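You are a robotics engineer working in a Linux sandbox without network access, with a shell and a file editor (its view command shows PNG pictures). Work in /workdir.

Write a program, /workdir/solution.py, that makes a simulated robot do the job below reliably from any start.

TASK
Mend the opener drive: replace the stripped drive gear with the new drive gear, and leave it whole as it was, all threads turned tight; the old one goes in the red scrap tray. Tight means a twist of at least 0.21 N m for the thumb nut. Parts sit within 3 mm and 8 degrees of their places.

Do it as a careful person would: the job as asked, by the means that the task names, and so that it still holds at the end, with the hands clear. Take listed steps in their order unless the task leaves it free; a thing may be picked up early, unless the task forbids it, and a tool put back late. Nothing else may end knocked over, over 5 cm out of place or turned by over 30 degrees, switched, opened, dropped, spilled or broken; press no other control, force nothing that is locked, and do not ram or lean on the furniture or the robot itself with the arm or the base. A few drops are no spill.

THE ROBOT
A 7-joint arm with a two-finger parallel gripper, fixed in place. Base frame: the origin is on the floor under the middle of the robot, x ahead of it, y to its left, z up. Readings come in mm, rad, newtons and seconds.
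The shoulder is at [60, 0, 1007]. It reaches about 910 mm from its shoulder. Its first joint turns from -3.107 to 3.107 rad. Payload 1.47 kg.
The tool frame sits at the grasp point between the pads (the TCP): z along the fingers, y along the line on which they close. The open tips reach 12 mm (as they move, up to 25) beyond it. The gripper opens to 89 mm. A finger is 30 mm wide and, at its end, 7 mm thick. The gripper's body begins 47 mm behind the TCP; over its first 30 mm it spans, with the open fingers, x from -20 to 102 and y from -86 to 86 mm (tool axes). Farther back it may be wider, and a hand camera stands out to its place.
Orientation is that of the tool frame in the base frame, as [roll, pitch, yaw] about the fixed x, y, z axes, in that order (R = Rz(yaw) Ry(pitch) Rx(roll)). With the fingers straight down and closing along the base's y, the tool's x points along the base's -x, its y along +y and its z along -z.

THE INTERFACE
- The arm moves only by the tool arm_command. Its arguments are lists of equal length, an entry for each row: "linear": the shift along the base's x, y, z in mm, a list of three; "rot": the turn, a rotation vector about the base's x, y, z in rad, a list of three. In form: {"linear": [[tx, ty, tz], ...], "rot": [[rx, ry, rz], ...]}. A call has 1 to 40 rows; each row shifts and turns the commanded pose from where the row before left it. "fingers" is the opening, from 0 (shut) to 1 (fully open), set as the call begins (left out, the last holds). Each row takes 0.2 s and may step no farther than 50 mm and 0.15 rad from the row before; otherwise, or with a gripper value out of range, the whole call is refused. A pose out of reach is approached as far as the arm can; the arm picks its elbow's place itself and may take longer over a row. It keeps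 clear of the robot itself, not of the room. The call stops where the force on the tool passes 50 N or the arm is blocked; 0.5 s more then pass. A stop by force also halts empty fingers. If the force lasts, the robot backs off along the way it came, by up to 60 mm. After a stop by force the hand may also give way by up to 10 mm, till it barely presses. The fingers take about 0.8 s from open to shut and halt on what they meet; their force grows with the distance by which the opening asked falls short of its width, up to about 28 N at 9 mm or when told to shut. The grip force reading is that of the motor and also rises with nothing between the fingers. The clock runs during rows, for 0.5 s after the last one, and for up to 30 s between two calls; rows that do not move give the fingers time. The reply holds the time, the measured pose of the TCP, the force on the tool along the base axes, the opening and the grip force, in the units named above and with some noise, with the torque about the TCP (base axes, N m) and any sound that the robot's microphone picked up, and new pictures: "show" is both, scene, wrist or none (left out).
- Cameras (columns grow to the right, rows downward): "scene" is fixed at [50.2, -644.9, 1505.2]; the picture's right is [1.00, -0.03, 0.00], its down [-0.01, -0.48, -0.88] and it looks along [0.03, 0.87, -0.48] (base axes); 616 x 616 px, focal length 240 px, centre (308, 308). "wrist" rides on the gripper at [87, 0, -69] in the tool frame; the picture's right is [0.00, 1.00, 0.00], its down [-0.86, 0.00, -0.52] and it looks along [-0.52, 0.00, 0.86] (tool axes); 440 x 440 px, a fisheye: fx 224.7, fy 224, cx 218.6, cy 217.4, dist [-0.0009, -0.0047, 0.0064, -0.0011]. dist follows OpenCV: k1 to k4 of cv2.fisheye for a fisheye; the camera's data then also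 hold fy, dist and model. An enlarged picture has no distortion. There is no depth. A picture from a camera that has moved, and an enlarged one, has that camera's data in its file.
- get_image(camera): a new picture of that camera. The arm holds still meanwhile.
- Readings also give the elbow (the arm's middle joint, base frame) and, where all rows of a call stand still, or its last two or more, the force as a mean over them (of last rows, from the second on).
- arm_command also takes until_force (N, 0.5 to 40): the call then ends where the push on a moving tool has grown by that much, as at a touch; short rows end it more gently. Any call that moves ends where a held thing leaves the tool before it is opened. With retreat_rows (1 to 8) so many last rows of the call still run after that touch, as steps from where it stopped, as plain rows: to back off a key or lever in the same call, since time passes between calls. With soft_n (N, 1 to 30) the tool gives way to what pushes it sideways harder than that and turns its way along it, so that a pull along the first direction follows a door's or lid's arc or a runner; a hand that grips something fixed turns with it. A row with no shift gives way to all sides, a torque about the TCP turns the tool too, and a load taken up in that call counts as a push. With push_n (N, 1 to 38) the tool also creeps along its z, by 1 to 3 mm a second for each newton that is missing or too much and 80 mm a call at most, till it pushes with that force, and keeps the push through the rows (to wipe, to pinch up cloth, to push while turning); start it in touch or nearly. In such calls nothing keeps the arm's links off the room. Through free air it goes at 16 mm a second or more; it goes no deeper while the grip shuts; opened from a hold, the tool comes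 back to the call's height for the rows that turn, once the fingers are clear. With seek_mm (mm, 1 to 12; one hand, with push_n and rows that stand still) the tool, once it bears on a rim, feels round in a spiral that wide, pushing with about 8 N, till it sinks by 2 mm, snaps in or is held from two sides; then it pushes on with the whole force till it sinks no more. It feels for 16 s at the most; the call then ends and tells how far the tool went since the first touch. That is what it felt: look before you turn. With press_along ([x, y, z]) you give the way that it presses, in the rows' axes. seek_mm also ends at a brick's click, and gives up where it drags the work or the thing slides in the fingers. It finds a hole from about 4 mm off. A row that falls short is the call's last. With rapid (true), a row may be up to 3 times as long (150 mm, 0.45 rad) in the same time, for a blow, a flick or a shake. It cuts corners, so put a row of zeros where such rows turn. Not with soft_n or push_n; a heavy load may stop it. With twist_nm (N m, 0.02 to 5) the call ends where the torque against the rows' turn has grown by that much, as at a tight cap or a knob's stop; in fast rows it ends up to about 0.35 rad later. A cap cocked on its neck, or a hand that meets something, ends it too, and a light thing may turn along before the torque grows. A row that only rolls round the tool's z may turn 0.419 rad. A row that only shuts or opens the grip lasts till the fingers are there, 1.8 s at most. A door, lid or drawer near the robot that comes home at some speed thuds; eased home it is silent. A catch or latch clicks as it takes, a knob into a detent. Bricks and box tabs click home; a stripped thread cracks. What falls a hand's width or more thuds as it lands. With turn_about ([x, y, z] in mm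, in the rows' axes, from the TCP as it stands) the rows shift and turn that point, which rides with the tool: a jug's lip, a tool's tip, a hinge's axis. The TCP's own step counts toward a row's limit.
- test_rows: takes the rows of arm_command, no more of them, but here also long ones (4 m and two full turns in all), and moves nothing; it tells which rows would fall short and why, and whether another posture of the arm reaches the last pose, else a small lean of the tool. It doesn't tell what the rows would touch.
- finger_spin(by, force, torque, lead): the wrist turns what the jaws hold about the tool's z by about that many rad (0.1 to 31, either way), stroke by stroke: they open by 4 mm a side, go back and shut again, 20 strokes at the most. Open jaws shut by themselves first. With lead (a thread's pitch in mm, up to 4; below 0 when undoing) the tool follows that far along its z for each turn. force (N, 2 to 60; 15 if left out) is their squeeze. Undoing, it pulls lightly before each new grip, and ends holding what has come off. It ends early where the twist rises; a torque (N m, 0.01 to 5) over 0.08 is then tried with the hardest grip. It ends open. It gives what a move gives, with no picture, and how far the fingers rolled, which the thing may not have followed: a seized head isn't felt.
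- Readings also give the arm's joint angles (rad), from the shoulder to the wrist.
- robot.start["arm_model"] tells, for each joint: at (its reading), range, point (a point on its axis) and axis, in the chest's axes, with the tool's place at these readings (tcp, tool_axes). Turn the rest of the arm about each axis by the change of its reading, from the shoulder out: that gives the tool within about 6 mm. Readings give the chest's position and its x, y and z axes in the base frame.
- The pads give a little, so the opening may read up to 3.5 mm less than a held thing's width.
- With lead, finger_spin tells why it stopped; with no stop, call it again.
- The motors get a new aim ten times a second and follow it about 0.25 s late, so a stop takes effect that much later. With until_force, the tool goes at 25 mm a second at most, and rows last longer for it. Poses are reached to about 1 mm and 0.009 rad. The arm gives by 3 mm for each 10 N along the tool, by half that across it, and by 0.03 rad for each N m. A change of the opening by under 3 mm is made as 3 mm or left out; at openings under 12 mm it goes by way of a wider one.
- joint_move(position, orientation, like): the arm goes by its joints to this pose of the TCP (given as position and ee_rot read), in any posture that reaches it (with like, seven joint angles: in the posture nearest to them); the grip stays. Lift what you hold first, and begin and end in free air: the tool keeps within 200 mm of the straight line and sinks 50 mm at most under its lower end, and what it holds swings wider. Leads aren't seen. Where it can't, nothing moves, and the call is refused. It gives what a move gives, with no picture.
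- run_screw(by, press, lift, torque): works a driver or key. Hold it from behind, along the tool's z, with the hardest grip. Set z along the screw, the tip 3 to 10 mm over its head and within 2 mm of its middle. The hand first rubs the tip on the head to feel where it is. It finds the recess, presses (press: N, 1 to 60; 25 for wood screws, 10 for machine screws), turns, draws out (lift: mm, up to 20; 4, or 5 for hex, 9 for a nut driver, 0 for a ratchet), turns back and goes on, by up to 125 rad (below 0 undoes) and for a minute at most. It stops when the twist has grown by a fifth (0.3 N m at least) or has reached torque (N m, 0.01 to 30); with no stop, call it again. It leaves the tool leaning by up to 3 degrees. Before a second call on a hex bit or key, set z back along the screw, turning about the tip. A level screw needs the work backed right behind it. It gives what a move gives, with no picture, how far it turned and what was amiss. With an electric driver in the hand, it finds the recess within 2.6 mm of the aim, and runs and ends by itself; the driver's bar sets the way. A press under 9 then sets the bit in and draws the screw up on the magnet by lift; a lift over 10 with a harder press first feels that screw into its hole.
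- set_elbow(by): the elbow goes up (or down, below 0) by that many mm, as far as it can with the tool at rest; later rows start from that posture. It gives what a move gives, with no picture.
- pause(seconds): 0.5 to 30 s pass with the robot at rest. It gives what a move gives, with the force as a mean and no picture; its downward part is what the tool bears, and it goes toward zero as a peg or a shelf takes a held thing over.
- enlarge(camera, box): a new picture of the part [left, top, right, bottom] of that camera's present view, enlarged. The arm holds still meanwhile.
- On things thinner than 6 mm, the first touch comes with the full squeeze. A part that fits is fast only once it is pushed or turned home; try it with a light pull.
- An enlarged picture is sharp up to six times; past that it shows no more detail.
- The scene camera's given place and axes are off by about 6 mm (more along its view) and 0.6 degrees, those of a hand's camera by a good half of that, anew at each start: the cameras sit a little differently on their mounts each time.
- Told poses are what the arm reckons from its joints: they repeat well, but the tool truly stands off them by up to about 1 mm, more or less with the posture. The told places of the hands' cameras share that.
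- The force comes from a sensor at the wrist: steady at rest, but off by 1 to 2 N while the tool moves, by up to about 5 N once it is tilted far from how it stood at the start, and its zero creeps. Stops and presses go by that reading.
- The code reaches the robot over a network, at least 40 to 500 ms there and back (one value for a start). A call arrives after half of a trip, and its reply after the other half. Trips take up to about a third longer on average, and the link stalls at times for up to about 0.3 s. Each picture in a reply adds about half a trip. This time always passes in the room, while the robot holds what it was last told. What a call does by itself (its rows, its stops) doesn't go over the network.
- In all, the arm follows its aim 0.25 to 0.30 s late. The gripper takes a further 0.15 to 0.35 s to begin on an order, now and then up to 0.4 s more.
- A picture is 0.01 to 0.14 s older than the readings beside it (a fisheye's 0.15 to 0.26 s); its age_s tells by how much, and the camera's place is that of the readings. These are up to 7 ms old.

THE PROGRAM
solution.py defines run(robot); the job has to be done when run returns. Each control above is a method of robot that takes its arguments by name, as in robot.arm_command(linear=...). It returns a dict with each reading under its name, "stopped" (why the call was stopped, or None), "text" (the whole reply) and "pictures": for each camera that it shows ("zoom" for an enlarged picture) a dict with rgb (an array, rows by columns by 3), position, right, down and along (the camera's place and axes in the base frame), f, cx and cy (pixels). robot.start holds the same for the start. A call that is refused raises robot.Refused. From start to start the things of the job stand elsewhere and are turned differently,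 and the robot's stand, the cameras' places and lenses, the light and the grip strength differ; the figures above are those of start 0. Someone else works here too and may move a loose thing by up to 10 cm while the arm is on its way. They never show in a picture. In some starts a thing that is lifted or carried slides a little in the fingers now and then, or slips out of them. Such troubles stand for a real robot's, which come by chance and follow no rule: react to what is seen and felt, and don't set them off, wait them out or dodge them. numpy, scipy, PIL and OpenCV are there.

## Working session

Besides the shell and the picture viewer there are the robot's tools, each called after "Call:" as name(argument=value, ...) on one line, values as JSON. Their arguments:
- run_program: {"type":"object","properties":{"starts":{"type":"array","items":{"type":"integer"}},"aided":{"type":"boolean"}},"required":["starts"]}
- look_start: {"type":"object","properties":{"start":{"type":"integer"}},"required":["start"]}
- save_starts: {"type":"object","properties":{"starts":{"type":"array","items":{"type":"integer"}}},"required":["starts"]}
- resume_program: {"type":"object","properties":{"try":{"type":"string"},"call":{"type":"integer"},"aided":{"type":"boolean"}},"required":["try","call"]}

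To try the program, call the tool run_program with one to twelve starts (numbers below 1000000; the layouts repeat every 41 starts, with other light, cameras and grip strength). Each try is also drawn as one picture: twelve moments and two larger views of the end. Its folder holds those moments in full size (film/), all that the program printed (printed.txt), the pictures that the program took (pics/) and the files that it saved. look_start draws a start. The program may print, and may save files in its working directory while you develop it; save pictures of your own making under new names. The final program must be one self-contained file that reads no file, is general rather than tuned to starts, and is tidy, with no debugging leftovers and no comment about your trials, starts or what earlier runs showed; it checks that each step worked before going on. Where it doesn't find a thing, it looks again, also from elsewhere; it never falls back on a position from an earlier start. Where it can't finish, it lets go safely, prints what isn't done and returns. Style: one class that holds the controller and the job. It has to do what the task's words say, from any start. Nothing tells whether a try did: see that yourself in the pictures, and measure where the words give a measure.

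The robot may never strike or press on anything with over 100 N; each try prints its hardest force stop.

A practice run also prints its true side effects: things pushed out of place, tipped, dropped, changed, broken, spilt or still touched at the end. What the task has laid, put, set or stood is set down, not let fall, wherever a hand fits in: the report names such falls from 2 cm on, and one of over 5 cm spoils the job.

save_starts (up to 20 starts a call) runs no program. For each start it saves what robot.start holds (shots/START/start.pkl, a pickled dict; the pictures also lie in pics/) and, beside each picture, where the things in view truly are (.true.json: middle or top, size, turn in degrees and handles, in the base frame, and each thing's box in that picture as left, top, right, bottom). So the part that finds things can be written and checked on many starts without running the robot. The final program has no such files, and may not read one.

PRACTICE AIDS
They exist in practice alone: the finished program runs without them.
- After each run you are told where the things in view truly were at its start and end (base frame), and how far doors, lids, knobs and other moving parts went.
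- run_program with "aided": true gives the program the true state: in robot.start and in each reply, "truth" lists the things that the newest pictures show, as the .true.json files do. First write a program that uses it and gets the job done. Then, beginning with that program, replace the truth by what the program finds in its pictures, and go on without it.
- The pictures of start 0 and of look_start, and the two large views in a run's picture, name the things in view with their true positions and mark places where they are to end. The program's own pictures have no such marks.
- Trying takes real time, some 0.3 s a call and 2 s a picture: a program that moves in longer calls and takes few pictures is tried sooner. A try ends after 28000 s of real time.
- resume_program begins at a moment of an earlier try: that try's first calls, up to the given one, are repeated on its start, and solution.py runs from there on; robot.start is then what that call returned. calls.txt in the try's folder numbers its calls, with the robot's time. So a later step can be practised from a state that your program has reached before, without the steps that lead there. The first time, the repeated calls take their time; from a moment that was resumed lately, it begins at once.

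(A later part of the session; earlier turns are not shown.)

```bash
cd /workdir; cat show.py m.py; ls runs; ls runs/018_start0; ls shots/0 shots/0/pics
```

```text
import sys,cv2,numpy as np,pickle,re
out=sys.argv[1]; n=int(sys.argv[2]); pat=sys.argv[3]; ims=[]
for r in sys.argv[4:]:
    for d in pickle.load(open(f'runs/{r}/data.pkl','rb')):
        if re.fullmatch(pat,d['tag']):
            im=cv2.resize(d['pic']['rgb'][:,:,::-1].copy(),(440,440)); cv2.putText(im,r+' '+d['tag'],(4,14),0,0.45,(0,255,255),1); ims.append(im)
while len(ims)%n: ims.append(np.zeros_like(ims[0]))
im=np.vstack([np.hstack(ims[i:i+n]) for i in range(0,len(ims),n)])
if im.shape[1]>1800: im=cv2.resize(im,None,fx=1800/im.shape[1],fy=1800/im.shape[1],interpolation=cv2.INTER_AREA)
cv2.imwrite(out,im)
import sys,cv2,numpy as np
out=sys.argv[1]; n=int(sys.argv[2]); fs=sys.argv[3:]
ims=[cv2.resize(cv2.imread(f),(440,440)) for f in fs]
for im,f in zip(ims,fs): cv2.putText(im,f.split('/')[-1][:-4],(4,14),0,0.45,(0,255,255),1)
while len(ims)%n: ims.append(np.zeros_like(ims[0]))
cv2.imwrite(out,np.vstack([np.hstack(ims[i:i+n]) for i in range(0,len(ims),n)]))
002_start1
004_start1
005_start1
006_start1
007_start1
008_start1
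009_start1
010_start1
012_start1
013_start1
014_start1
015_start1
016_start0
016_start2
017_start0
017_start2
018_start0
018_start2
018_start3
018_start4
018_start5
018_start6
calls.txt
data.pkl
film
film.png
pics
printed.txt
solution.py
shots/0:
pics
start.pkl

shots/0/pics:
000_scene.json
000_scene.png
000_scene.true.json
000_wrist.json
000_wrist.png
000_wrist.true.json
```

```bash
cd /workdir; python show.py a.png 4 'ov0|ov0z|cal[0-8]|calz[0148]|sv0' 018_start0; python show.py b.png 4 'ov0|sv1|cal1' 018_start2 018_start3 018_start4 018_start5
```

```text
(no output)
```

View /workdir/a.png

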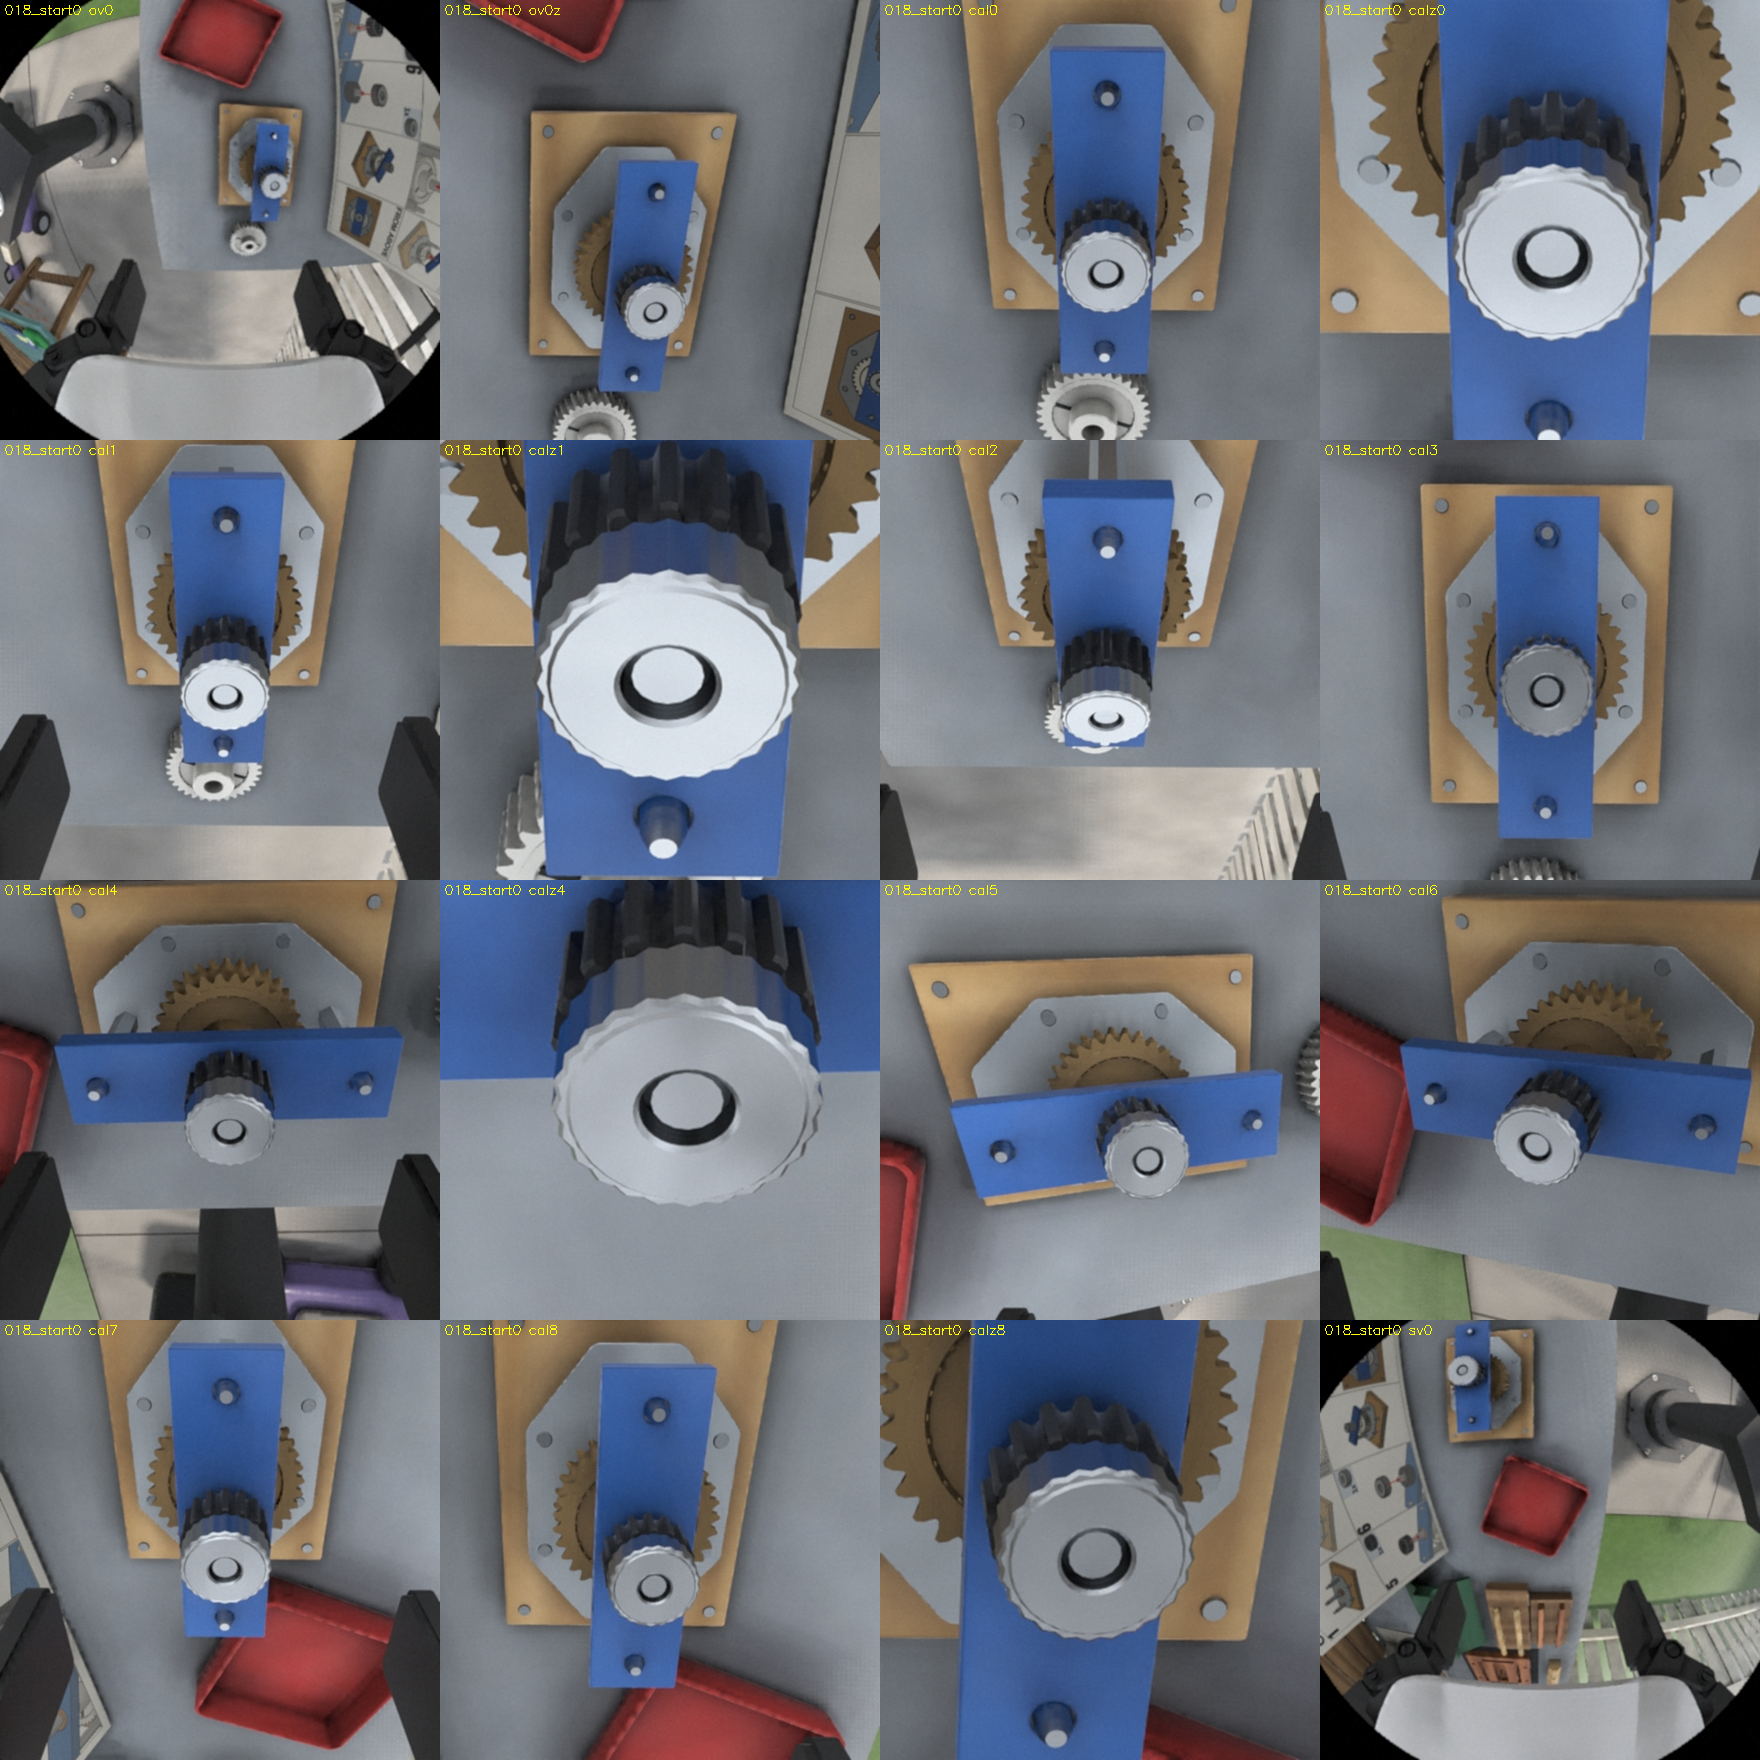

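View /workdir/b.png

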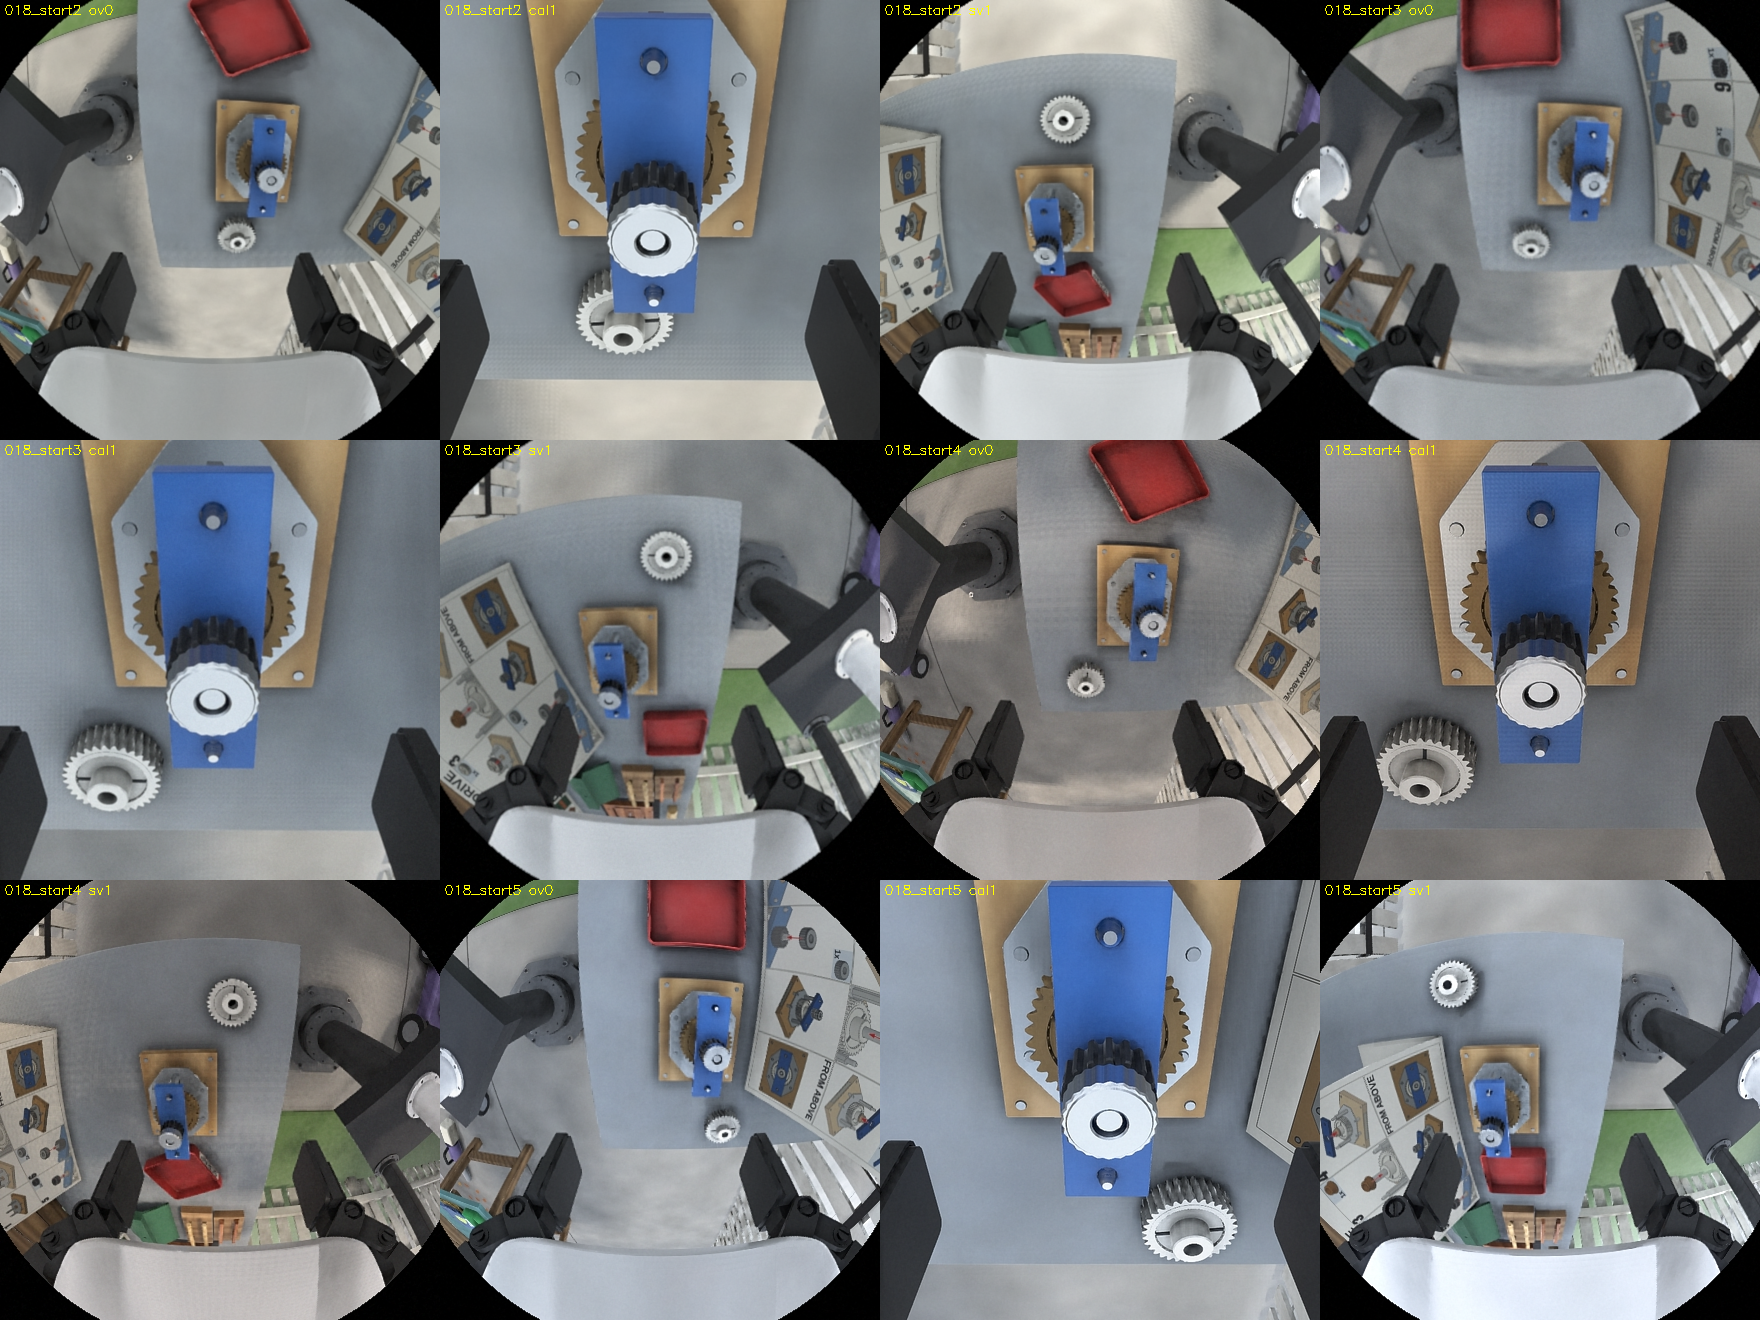

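```bash
cd /workdir; python show.py a.png 4 'pick_(new|bush|bracket|limit|nut)_(hiz|lo)|parked_(nut|limit|old)|bare' 018_start4; python show.py b.png 4 '(hover|in|fitted)_(new|bush|bracket|limit|nut)|hover_(new|bracket)_full' 018_start4
```

```text
(no output)
```

View /workdir/a.png

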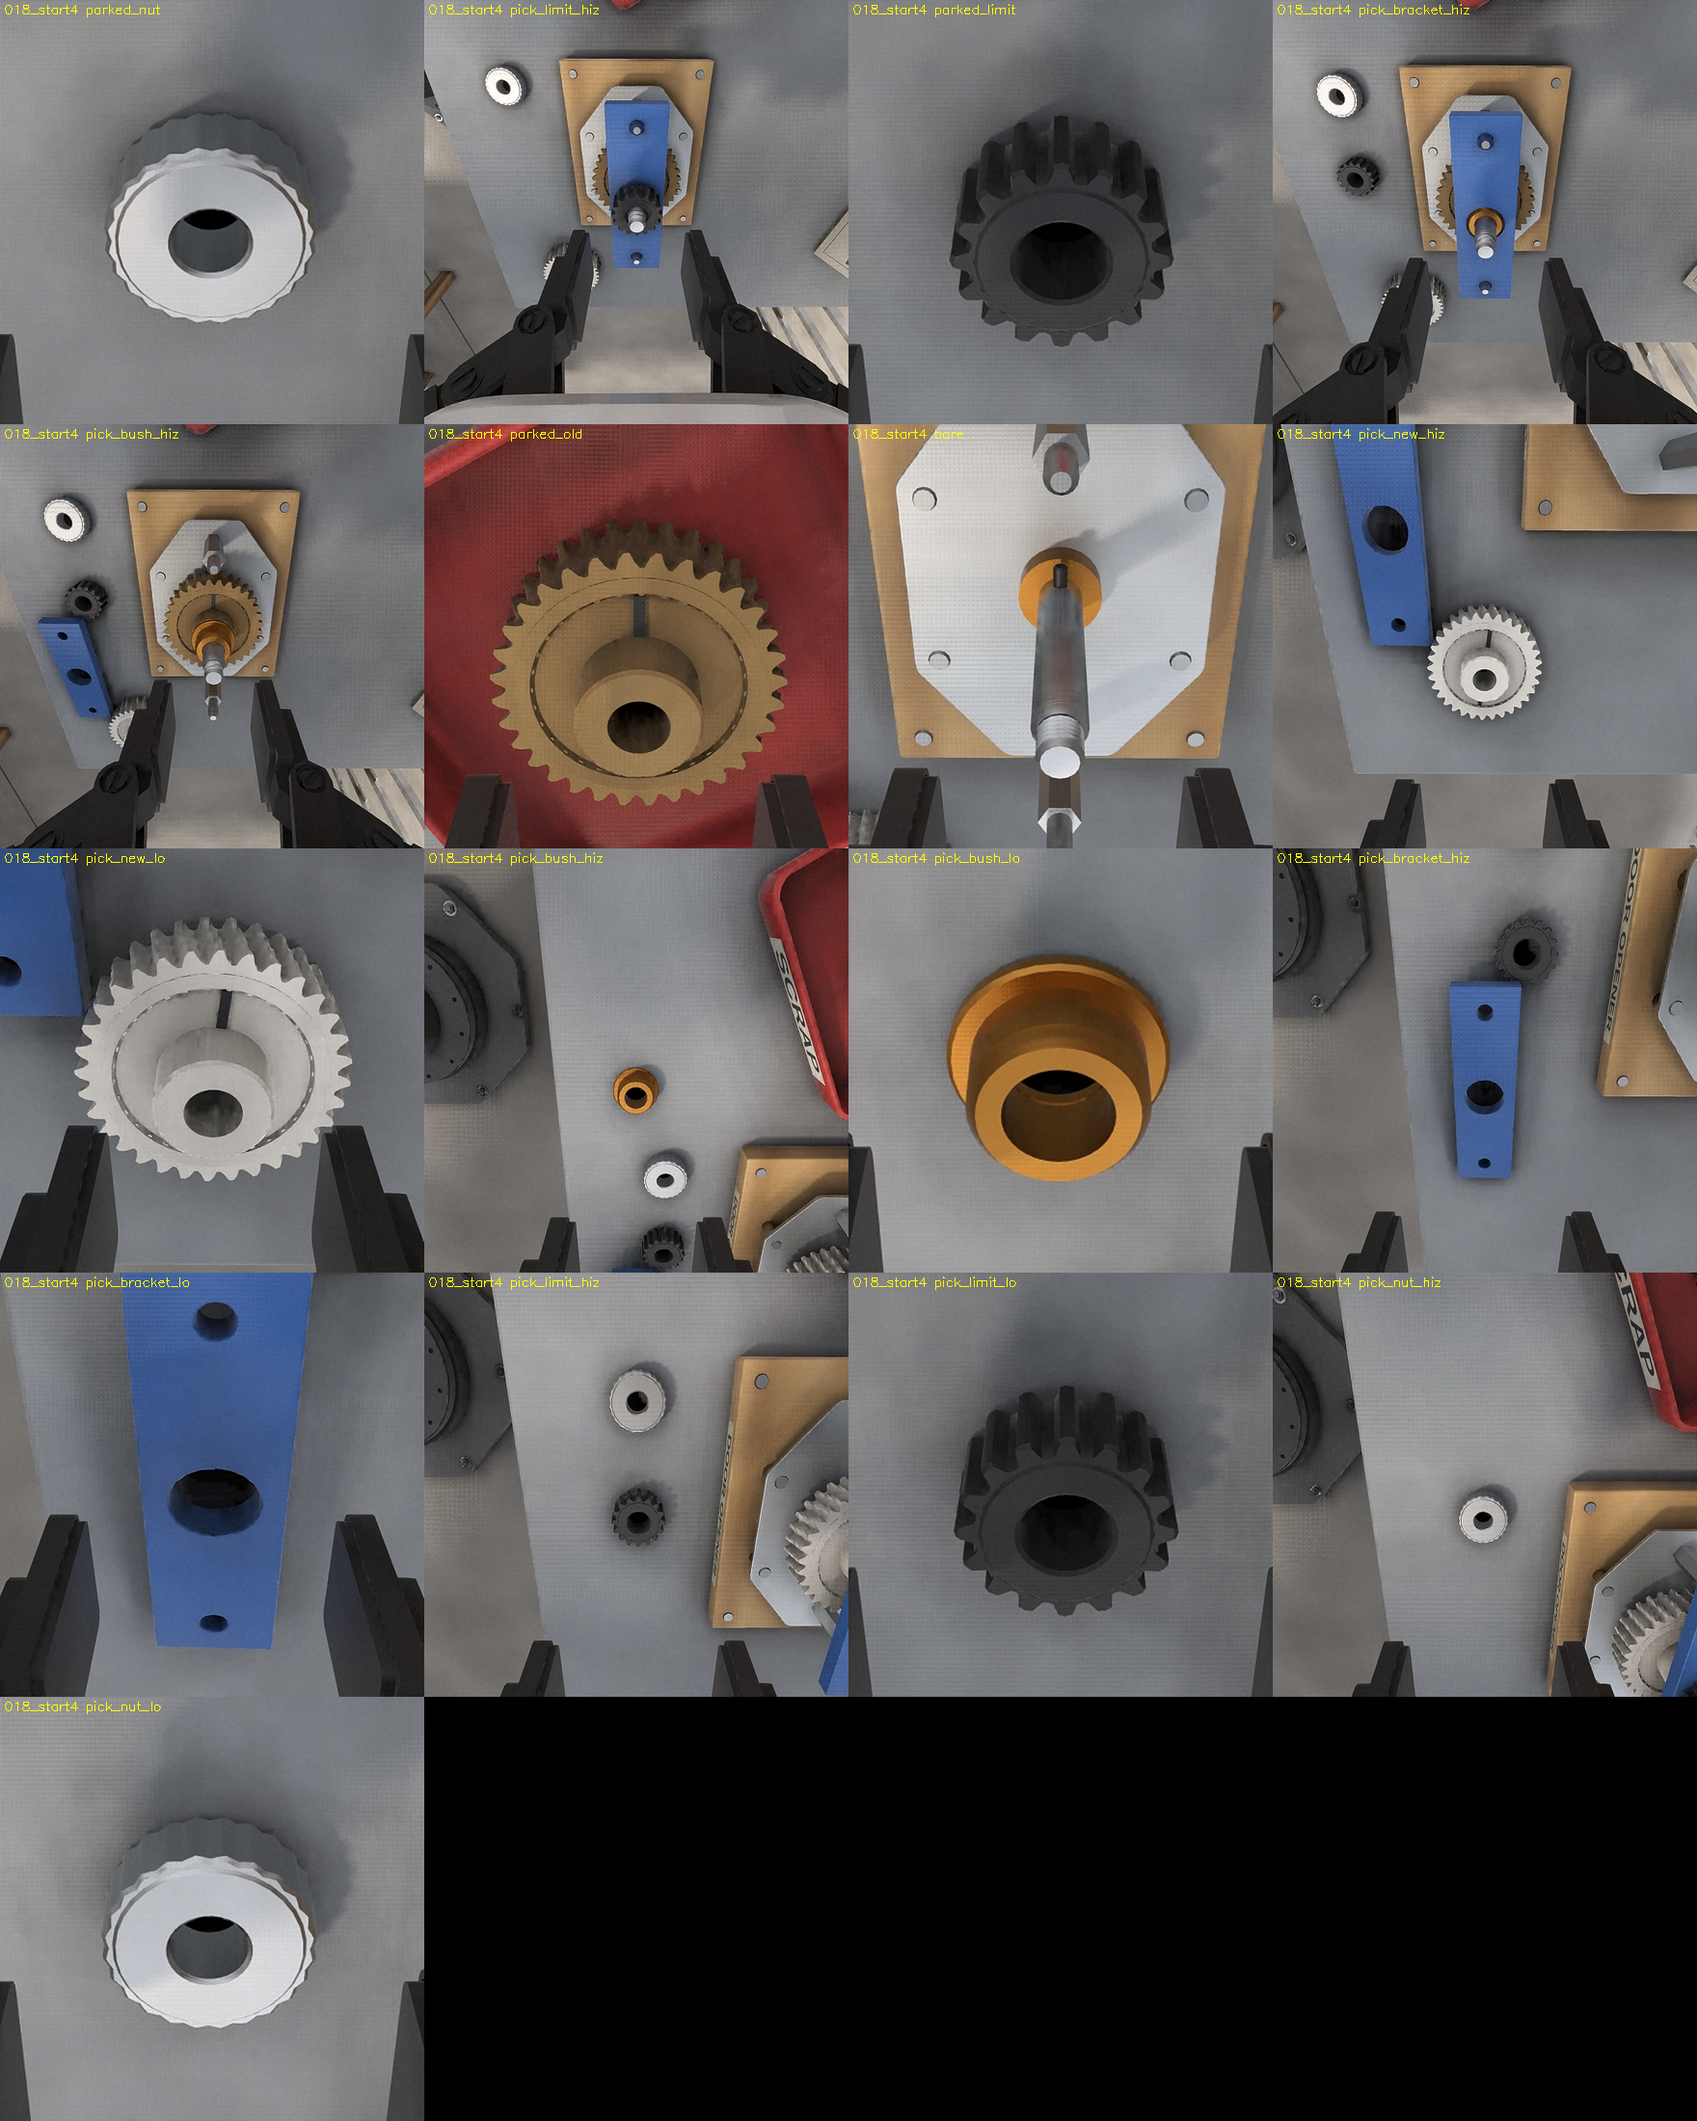

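View /workdir/b.png

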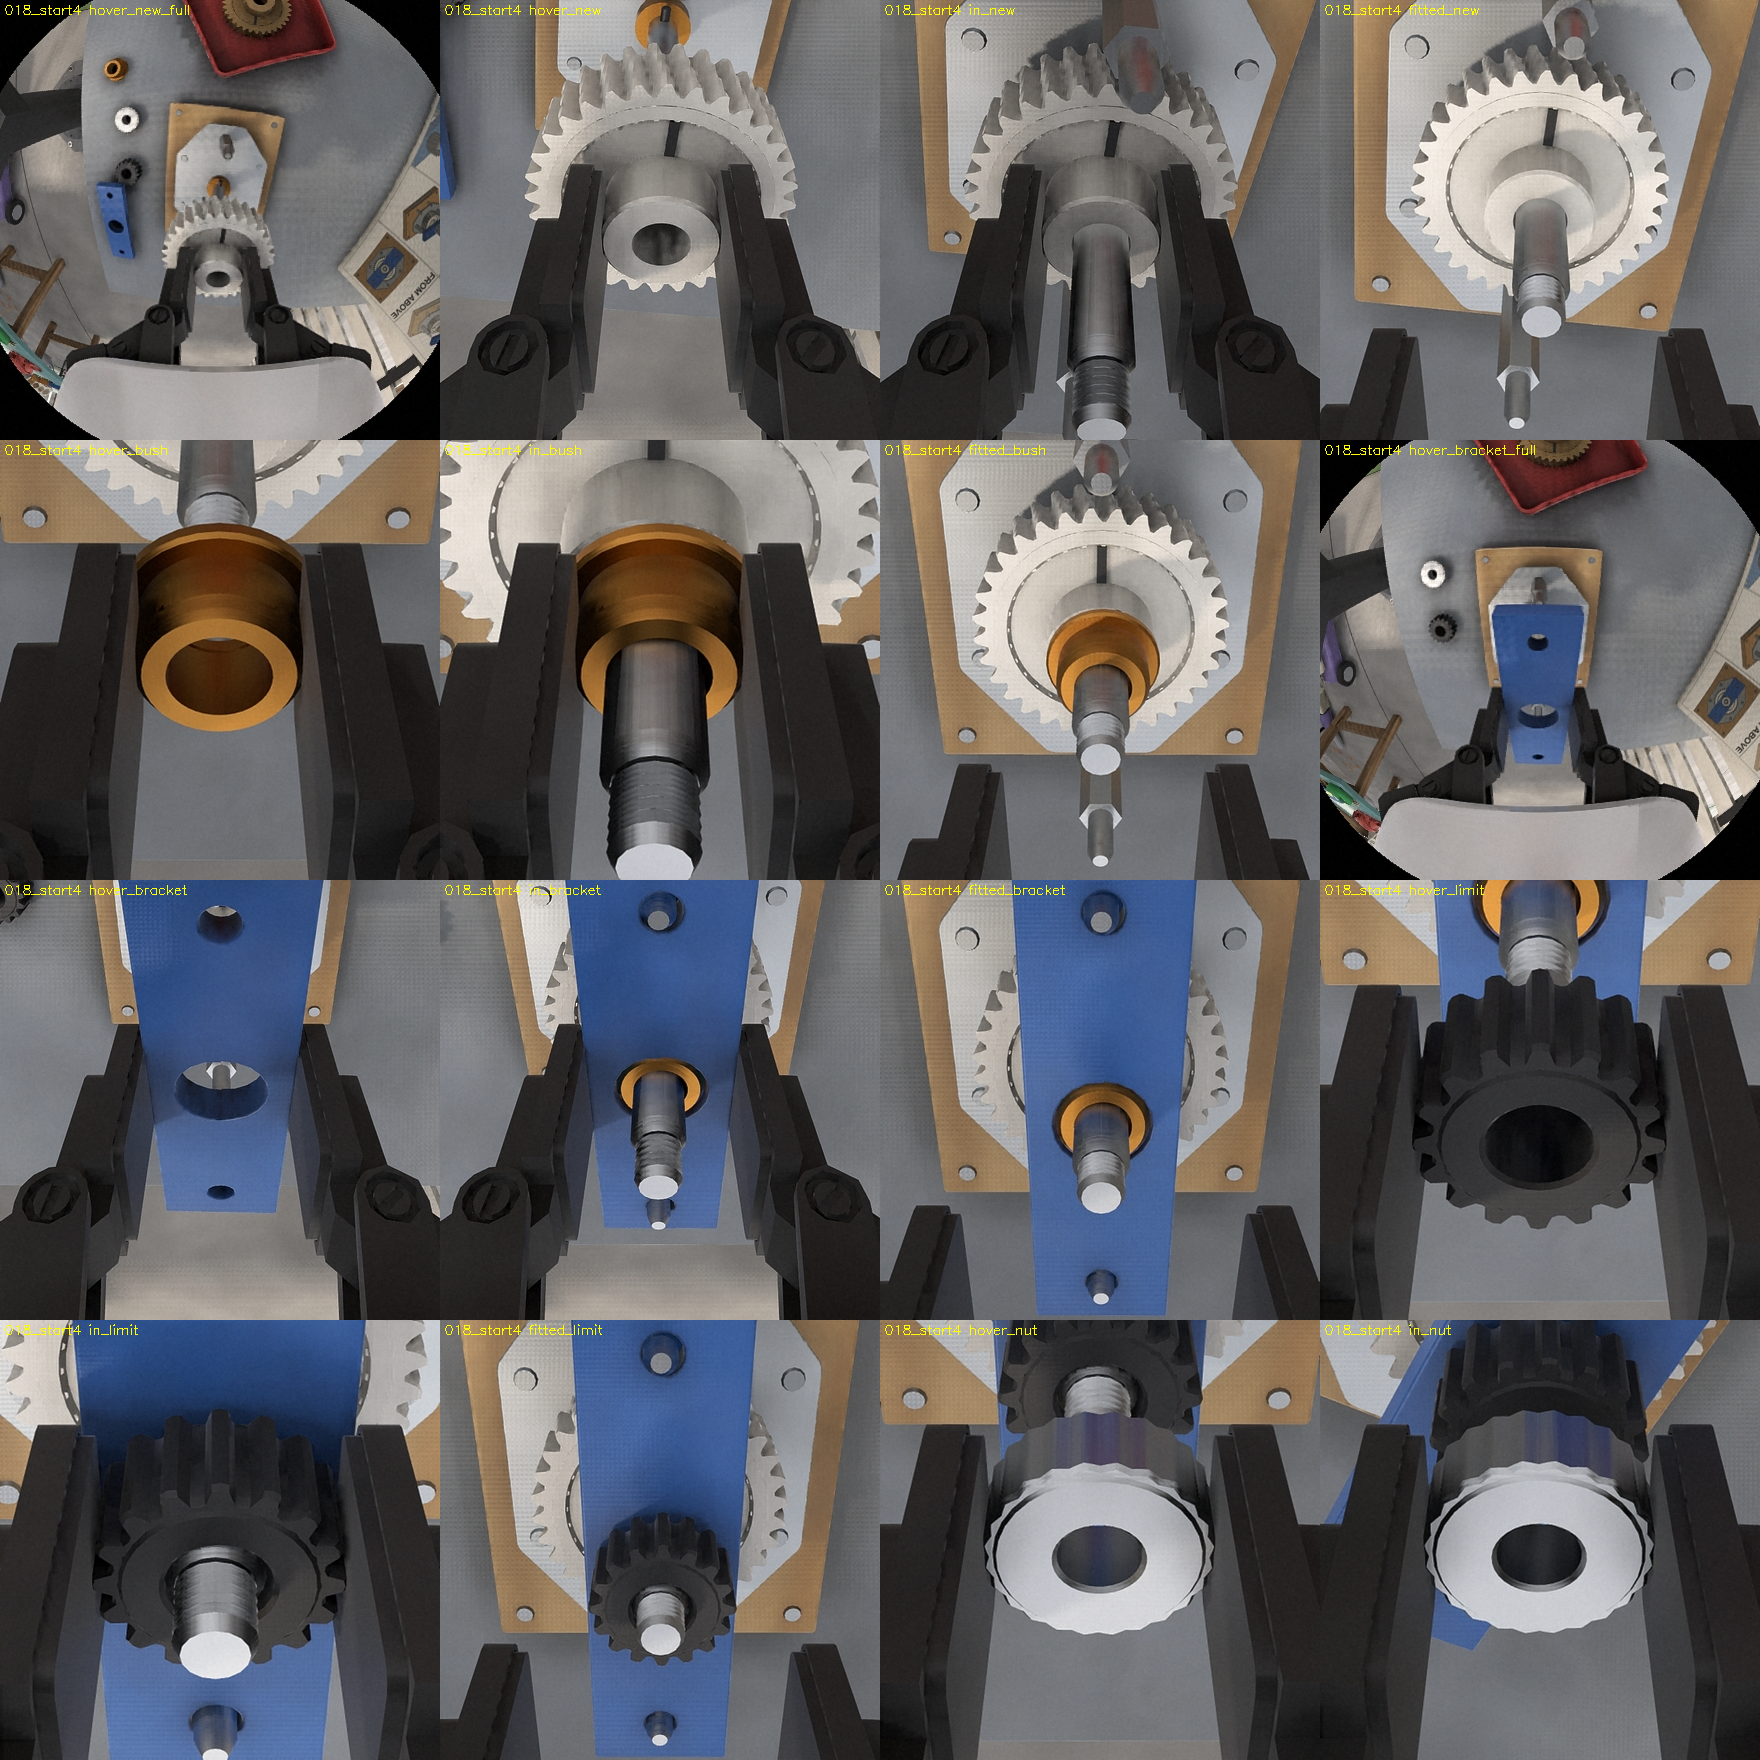

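```bash
cd /workdir; cat > v1.py <<'EOF'
import numpy as np, cv2, pickle
from scipy.spatial.transform import Rotation as Rot
from scipy.optimize import least_squares
Z=np.array([0,0,1.])
def load(r): return pickle.load(open(f'runs/{r}/data.pkl','rb'))
def view(d):
    p=d['pic']; R=Rot.from_euler('xyz',d['rot']).as_matrix()
    v=dict(p); v['tool']=R; v['tcp']=np.array(d['pos']); v['told']=np.array(p['position'],float); v['toldA']=np.array([p['right'],p['down'],p['along']],float).T
    v['at']=v['told']; v['A']=v['toldA']
    v['img']=cv2.GaussianBlur(p['rgb'].astype(np.float32),(0,0),0.8)
    return v
def mount(v,m):
    R=v['tool']; v['at']=v['told']+R@m[:3]; v['A']=R@Rot.from_rotvec(m[3:6]).as_matrix()@R.T@v['toldA']; return v
def project(v,P):
    x,y,z=np.moveaxis((P-v['at'])@v['A'],-1,0)
    if v.get('model')=='fisheye':
        r=np.hypot(x,y)+1e-9; t=np.arctan2(r,z); k=v['dist']; s=t*(1+t*t*(k[0]+t*t*(k[1]+t*t*(k[2]+t*t*k[3]))))/r
    else: s=1/np.maximum(z,1e-3)
    return np.stack([v['cx']+v['f']*s*x, v['cy']+v.get('fy',v['f'])*s*y],-1)
def sample(img,q):
    q=q.astype(np.float32)
    return cv2.remap(img,q[...,0],q[...,1],cv2.INTER_LINEAR,borderMode=cv2.BORDER_CONSTANT,borderValue=(np.nan,)*3)
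def blue(c): return (c[...,2]-c[...,0])/(c[...,2]+c[...,0]+20)
def light(c): return np.log(c.mean(-1)+15)
EOF
python - <<'EOF'
from v1 import *
D=load('018_start0')
for d in D[:5]:
    print(d['tag'],{k:v for k,v in d['pic'].items() if k!='rgb'},d['pos'],d['rot'])
print(D[0]['truth'])
import json
for s in list(range(31))+list(range(41,61)):
    T=json.load(open(f'shots/{s}/pics/000_scene.true.json'))
    T=T if isinstance(T,list) else T.get('things',T)
    S=pickle.load(open(f'shots/{s}/start.pkl','rb'))
    print(s,[(t['name'][:6],t.get('centre'),t.get('yaw')) for t in T if t['name'] in('thumb nut','shaft bracket')],S['position'],S['chest position'], S['pictures']['wrist']['f'])
EOF
```

```text
ov0 {'position': array([ 384.1,  521. , 1079.7]), 'right': array([0.7062, 0.708 , 0.0015]), 'down': array([ 0.6042, -0.6038,  0.52  ]), 'along': array([ 0.3691, -0.3663, -0.8542]), 'f': 224.7, 'cx': 218.6, 'cy': 217.4, 'fy': 224.0, 'dist': array([-0.0009, -0.0047,  0.0064, -0.0011]), 'model': 'fisheye', 'age_s': 0.23} [445.7, 459.4, 1009.9] [3.14, 0.004, 2.36]
ov0z {'position': array([ 384.1,  521. , 1079.7]), 'right': array([0.7062, 0.708 , 0.0015]), 'down': array([ 0.6042, -0.6038,  0.52  ]), 'along': array([ 0.3691, -0.3663, -0.8542]), 'f': 489.0, 'cx': 88.3, 'cy': 382.0, 'age_s': 0.236} [445.7, 459.4, 1009.9] [3.14, 0.004, 2.36]
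cal0 {'position': array([ 426.1,  563.1, 1029.5]), 'right': array([0.7061, 0.7081, 0.0017]), 'down': array([ 0.6041, -0.6037,  0.5202]), 'along': array([ 0.3693, -0.3663, -0.8541]), 'f': 598.1, 'cx': 221.9, 'cy': 299.5, 'age_s': 0.215} [488.0, 501.5, 960.0] [3.14, 0.004, 2.36]
calz0 {'position': array([ 426.1,  563.1, 1029.5]), 'right': array([0.7062, 0.708 , 0.0017]), 'down': array([ 0.604 , -0.6038,  0.5202]), 'along': array([ 0.3693, -0.3663, -0.8541]), 'f': 1298.1, 'cx': 223.5, 'cy': 312.6, 'age_s': 0.242} [488.0, 501.5, 960.0] [3.14, 0.004, 2.36]
cal1 {'position': array([426.5, 563. , 969.8]), 'right': array([0.7063, 0.7079, 0.0016]), 'down': array([ 0.604 , -0.6037,  0.5203]), 'along': array([ 0.3693, -0.3665, -0.8539]), 'f': 434.7, 'cx': 221.3, 'cy': 187.3, 'age_s': 0.243} [487.9, 501.4, 900.0] [3.14, 0.004, 2.36]
{'new drive gear': {'name': 'new drive gear', 'centre': [592.0, 390.0, 758.0], 'size': [68.0, 68.0, 36.0], 'yaw': -156.0, 'tilt': 0, 'foot_top_z': [740.0, 776.0]}, 'shaft bracket': {'name': 'shaft bracket', 'centre': [488.0, 502.0, 830.0], 'size': [126.0, 36.0, 10.0], 'yaw': -45.0, 'tilt': 0, 'foot_top_z': [825.0, 835.0]}, 'limit gear': {'name': 'limit gear', 'centre': [488.0, 502.0, 844.0], 'size': [32.0, 32.0, 16.0], 'yaw': -45.0, 'tilt': 0, 'foot_top_z': [836.0, 852.0]}, 'thumb nut': {'name': 'thumb nut', 'centre': [488.0, 502.0, 858.0], 'size': [30.0, 30.0, 12.0], 'yaw': -45.0, 'tilt': 0, 'foot_top_z': [852.0, 864.0]}, 'stripped drive gear': {'name': 'stripped drive gear', 'centre': [488.0, 502.0, 804.0], 'size': [68.0, 68.0, 36.0], 'yaw': -45.0, 'tilt': 0, 'foot_top_z': [786.0, 822.0]}, 'scrap': {'name': 'scrap', 'top': [313.0, 592.0, 744.0], 'size': [124.0, 124.0], 'yaw': -68.0}, 'red scrap tray': {'name': 'red scrap tray', 'centre': [313.0, 592.0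, 755.0], 'size': [130.0, 130.0, 30.0], 'yaw': -68.0, 'tilt': 0, 'foot_top_z': [740.0, 770.0]}, 'leaflet': {'name': 'leaflet', 'centre': [588.0, 717.0, 873.0], 'size': [420.0, 193.0, 265.0], 'yaw': -38.0, 'tilt': 0, 'foot_top_z': [740.0, 1005.0]}}
0 [('shaft ', [488.0, 502.0, 830.0], -45.0), ('thumb ', [488.0, 502.0, 858.0], -45.0)] [365.1, 322.3, 1099.8] [-0.0, 0.0, 1006.9] 224.7
1 [('shaft ', [650.0, 10.0, 830.0], -90.0), ('thumb ', [650.0, 10.0, 858.0], -90.0)] [398.0, 16.7, 1118.2] [0.2, -0.2, 1007.1] 224.7
2 [('shaft ', [417.0, 431.0, 830.0], -45.0), ('thumb ', [417.0, 431.0, 858.0], -45.0)] [103.8, 363.7, 1062.4] [-0.1, -0.1, 1007.0] 224.7
3 [('shaft ', [417.0, 361.0, 830.0], -45.0), ('thumb ', [417.0, 361.0, 858.0], -45.0)] [368.7, 101.9, 1150.6] [-0.1, -0.1, 1006.9] 224.7
4 [('shaft ', [453.0, 396.0, 830.0], -45.0), ('thumb ', [453.0, 396.0, 858.0], -45.0)] [302.1, 372.9, 1103.5] [-0.1, -0.0, 1006.9] 224.7
5 [('shaft ', [417.0, 431.0, 830.0], -45.0), ('thumb ', [417.0, 431.0, 858.0], -45.0)] [378.9, 99.3, 1064.6] [0.1, 0.1, 1007.0] 224.7
6 [('shaft ', [488.0, 502.0, 830.0], -45.0), ('thumb ', [488.0, 502.0, 858.0], -45.0)] [385.2, 282.1, 1097.5] [0.0, 0.0, 1007.0] 224.7
7 [('shaft ', [382.0, 467.0, 830.0], -45.0), ('thumb ', [382.0, 467.0, 858.0], -45.0)] [56.0, 499.3, 1085.3] [-0.1, 0.0, 1006.9] 224.7
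8 [('shaft ', [346.0, 502.0, 830.0], -45.0), ('thumb ', [346.0, 502.0, 858.0], -45.0)] [-89.7, 418.5, 1051.0] [0.0, -0.1, 1006.7] 224.7
9 [('shaft ', [346.0, 502.0, 830.0], -45.0), ('thumb ', [346.0, 502.0, 858.0], -45.0)] [218.3, 326.7, 1090.9] [0.1, 0.1, 1006.9] 224.7
10 [('shaft ', [453.0, 537.0, 830.0], -45.0), ('thumb ', [453.0, 537.0, 858.0], -45.0)] [347.3, 143.8, 1042.9] [-0.1, 0.1, 1006.9] 224.7
11 [('shaft ', [417.0, 573.0, 830.0], -45.0), ('thumb ', [417.0, 573.0, 858.0], -45.0)] [246.3, 471.8, 1054.1] [0.2, -0.2, 1007.1] 224.7
12 [('shaft ', [417.0, 502.0, 830.0], -45.0), ('thumb ', [417.0, 502.0, 858.0], -45.0)] [408.2, 344.2, 1041.5] [-0.1, -0.1, 1007.0] 224.7
13 [('shaft ', [346.0, 502.0, 830.0], -45.0), ('thumb ', [346.0, 502.0, 858.0], -45.0)] [-2.5, 414.5, 1112.7] [-0.1, -0.0, 1006.8] 224.7
14 [('shaft ', [417.0, 502.0, 830.0], -45.0), ('thumb ', [417.0, 502.0, 858.0], -45.0)] [377.9, 103.0, 1142.2] [-0.1, -0.0, 1006.9] 224.7
15 [('shaft ', [650.0, -40.0, 830.0], -90.0), ('thumb ', [650.0, -40.0, 858.0], -90.0)] [457.3, -243.4, 1100.9] [-0.1, -0.1, 1007.2] 224.7
16 [('shaft ', [382.0, 396.0, 830.0], -45.0), ('thumb ', [382.0, 396.0, 858.0], -45.0)] [377.9, 267.5, 1089.3] [-0.1, -0.2, 1007.1] 224.7
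17 [('shaft ', [417.0, 431.0, 830.0], -45.0), ('thumb ', [417.0, 431.0, 858.0], -45.0)] [21.0, 492.0, 1131.9] [0.1, -0.2, 1007.0] 224.7
18 [('shaft ', [600.0, 60.0, 830.0], -90.0), ('thumb ', [600.0, 60.0, 858.0], -90.0)] [460.3, -50.0, 1055.3] [0.0, -0.1, 1006.9] 224.7
19 [('shaft ', [453.0, 537.0, 830.0], -45.0), ('thumb ', [453.0, 537.0, 858.0], -45.0)] [228.9, 462.8, 1126.8] [-0.1, -0.1, 1006.8] 224.7
20 [('shaft ', [700.0, 60.0, 830.0], -90.0), ('thumb ', [700.0, 60.0, 858.0], -90.0)] [372.3, 176.4, 1103.9] [0.0, 0.3, 1007.1] 224.7
21 [('shaft ', [700.0, 60.0, 830.0], -90.0), ('thumb ', [700.0, 60.0, 858.0], -90.0)] [403.1, 278.0, 1118.8] [0.0, 0.0, 1007.1] 224.7
22 [('shaft ', [382.0, 467.0, 830.0], -45.0), ('thumb ', [382.0, 467.0, 858.0], -45.0)] [379.4, 265.0, 1069.3] [0.1, -0.1, 1007.0] 224.7
23 [('shaft ', [417.0, 573.0, 830.0], -45.0), ('thumb ', [417.0, 573.0, 858.0], -45.0)] [-83.7, 509.7, 1048.5] [-0.0, 0.1, 1006.9] 224.7
24 [('shaft ', [700.0, 160.0, 830.0], -90.0), ('thumb ', [700.0, 160.0, 858.0], -90.0)] [282.1, 341.7, 1092.8] [-0.1, 0.1, 1007.0] 224.7
25 [('shaft ', [453.0, 467.0, 830.0], -45.0), ('thumb ', [453.0, 467.0, 858.0], -45.0)] [262.6, 442.7, 1043.4] [-0.1, -0.0, 1006.9] 224.7
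26 [('shaft ', [417.0, 361.0, 830.0], -45.0), ('thumb ', [417.0, 361.0, 858.0], -45.0)] [388.4, 35.6, 1061.5] [-0.0, 0.1, 1006.9] 224.7
27 [('shaft ', [382.0, 537.0, 830.0], -45.0), ('thumb ', [382.0, 537.0, 858.0], -45.0)] [208.6, 427.3, 1092.5] [0.2, -0.0, 1006.9] 224.7
28 [('shaft ', [311.0, 467.0, 830.0], -45.0), ('thumb ', [311.0, 467.0, 858.0], -45.0)] [131.0, 417.9, 1064.6] [-0.1, -0.0, 1007.0] 224.7
29 [('shaft ', [311.0, 537.0, 830.0], -45.0), ('thumb ', [311.0, 537.0, 858.0], -45.0)] [401.5, 352.6, 1050.1] [0.0, -0.1, 1006.9] 224.7
30 [('shaft ', [346.0, 431.0, 830.0], -45.0), ('thumb ', [346.0, 431.0, 858.0], -45.0)] [371.9, 356.0, 1093.1] [0.0, -0.1, 1007.1] 224.7
41 [('shaft ', [488.0, 502.0, 830.0], -45.0), ('thumb ', [488.0, 502.0, 858.0], -45.0)] [156.0, 371.0, 1058.7] [-0.2, 0.1, 1007.0] 224.7
42 [('shaft ', [650.0, 10.0, 830.0], -90.0), ('thumb ', [650.0, 10.0, 858.0], -90.0)] [393.8, 12.3, 1106.9] [0.1, 0.0, 1007.0] 224.7
43 [('shaft ', [417.0, 431.0, 830.0], -45.0), ('thumb ', [417.0, 431.0, 858.0], -45.0)] [80.8, 480.4, 1134.7] [0.0, 0.2, 1007.1] 224.7
44 [('shaft ', [417.0, 361.0, 830.0], -45.0), ('thumb ', [417.0, 361.0, 858.0], -45.0)] [361.0, 333.4, 1146.7] [0.0, 0.1, 1007.0] 224.7
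45 [('shaft ', [453.0, 396.0, 830.0], -45.0), ('thumb ', [453.0, 396.0, 858.0], -45.0)] [445.3, 295.2, 1047.0] [0.0, 0.1, 1007.0] 224.7
46 [('shaft ', [417.0, 431.0, 830.0], -45.0), ('thumb ', [417.0, 431.0, 858.0], -45.0)] [408.0, 114.8, 1065.8] [-0.1, 0.0, 1007.1] 224.7
47 [('shaft ', [488.0, 502.0, 830.0], -45.0), ('thumb ', [488.0, 502.0, 858.0], -45.0)] [380.4, 263.8, 1065.5] [-0.0, -0.0, 1007.1] 224.7
48 [('shaft ', [382.0, 467.0, 830.0], -45.0), ('thumb ', [382.0, 467.0, 858.0], -45.0)] [336.8, 359.6, 1144.5] [-0.2, -0.2, 1007.1] 224.7
49 [('shaft ', [346.0, 502.0, 830.0], -45.0), ('thumb ', [346.0, 502.0, 858.0], -45.0)] [360.7, 393.6, 1111.5] [0.2, -0.0, 1007.0] 224.7
50 [('shaft ', [346.0, 502.0, 830.0], -45.0), ('thumb ', [346.0, 502.0, 858.0], -45.0)] [380.3, 93.0, 1124.3] [-0.2, -0.0, 1006.9] 224.7
51 [('shaft ', [453.0, 537.0, 830.0], -45.0), ('thumb ', [453.0, 537.0, 858.0], -45.0)] [228.2, 442.2, 1136.0] [0.1, -0.1, 1006.9] 224.7
52 [('shaft ', [417.0, 573.0, 830.0], -45.0), ('thumb ', [417.0, 573.0, 858.0], -45.0)] [181.1, 353.0, 1141.9] [0.0, -0.2, 1007.0] 224.7
53 [('shaft ', [417.0, 502.0, 830.0], -45.0), ('thumb ', [417.0, 502.0, 858.0], -45.0)] [391.4, 304.8, 1044.6] [0.0, -0.1, 1006.9] 224.7
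54 [('shaft ', [346.0, 502.0, 830.0], -45.0), ('thumb ', [346.0, 502.0, 858.0], -45.0)] [74.2, 459.9, 1048.7] [-0.1, -0.1, 1007.1] 224.7
55 [('shaft ', [417.0, 502.0, 830.0], -45.0), ('thumb ', [417.0, 502.0, 858.0], -45.0)] [-22.9, 446.2, 1045.7] [-0.2, -0.2, 1007.0] 224.7
56 [('shaft ', [650.0, -40.0, 830.0], -90.0), ('thumb ', [650.0, -40.0, 858.0], -90.0)] [453.3, -60.0, 1051.2] [0.0, -0.0, 1007.0] 224.7
57 [('shaft ', [382.0, 396.0, 830.0], -45.0), ('thumb ', [382.0, 396.0, 858.0], -45.0)] [32.6, 459.9, 1099.4] [-0.0, -0.1, 1007.1] 224.7
58 [('shaft ', [417.0, 431.0, 830.0], -45.0), ('thumb ', [417.0, 431.0, 858.0], -45.0)] [411.1, 212.4, 1048.3] [-0.1, -0.1, 1006.9] 224.7
59 [('shaft ', [600.0, 60.0, 830.0], -90.0), ('thumb ', [600.0, 60.0, 858.0], -90.0)] [399.4, 354.8, 1098.3] [-0.1, 0.1, 1007.1] 224.7
60 [('shaft ', [453.0, 537.0, 830.0], -45.0), ('thumb ', [453.0, 537.0, 858.0], -45.0)] [169.6, 320.0, 1147.0] [-0.1, 0.0, 1007.1] 224.7
```

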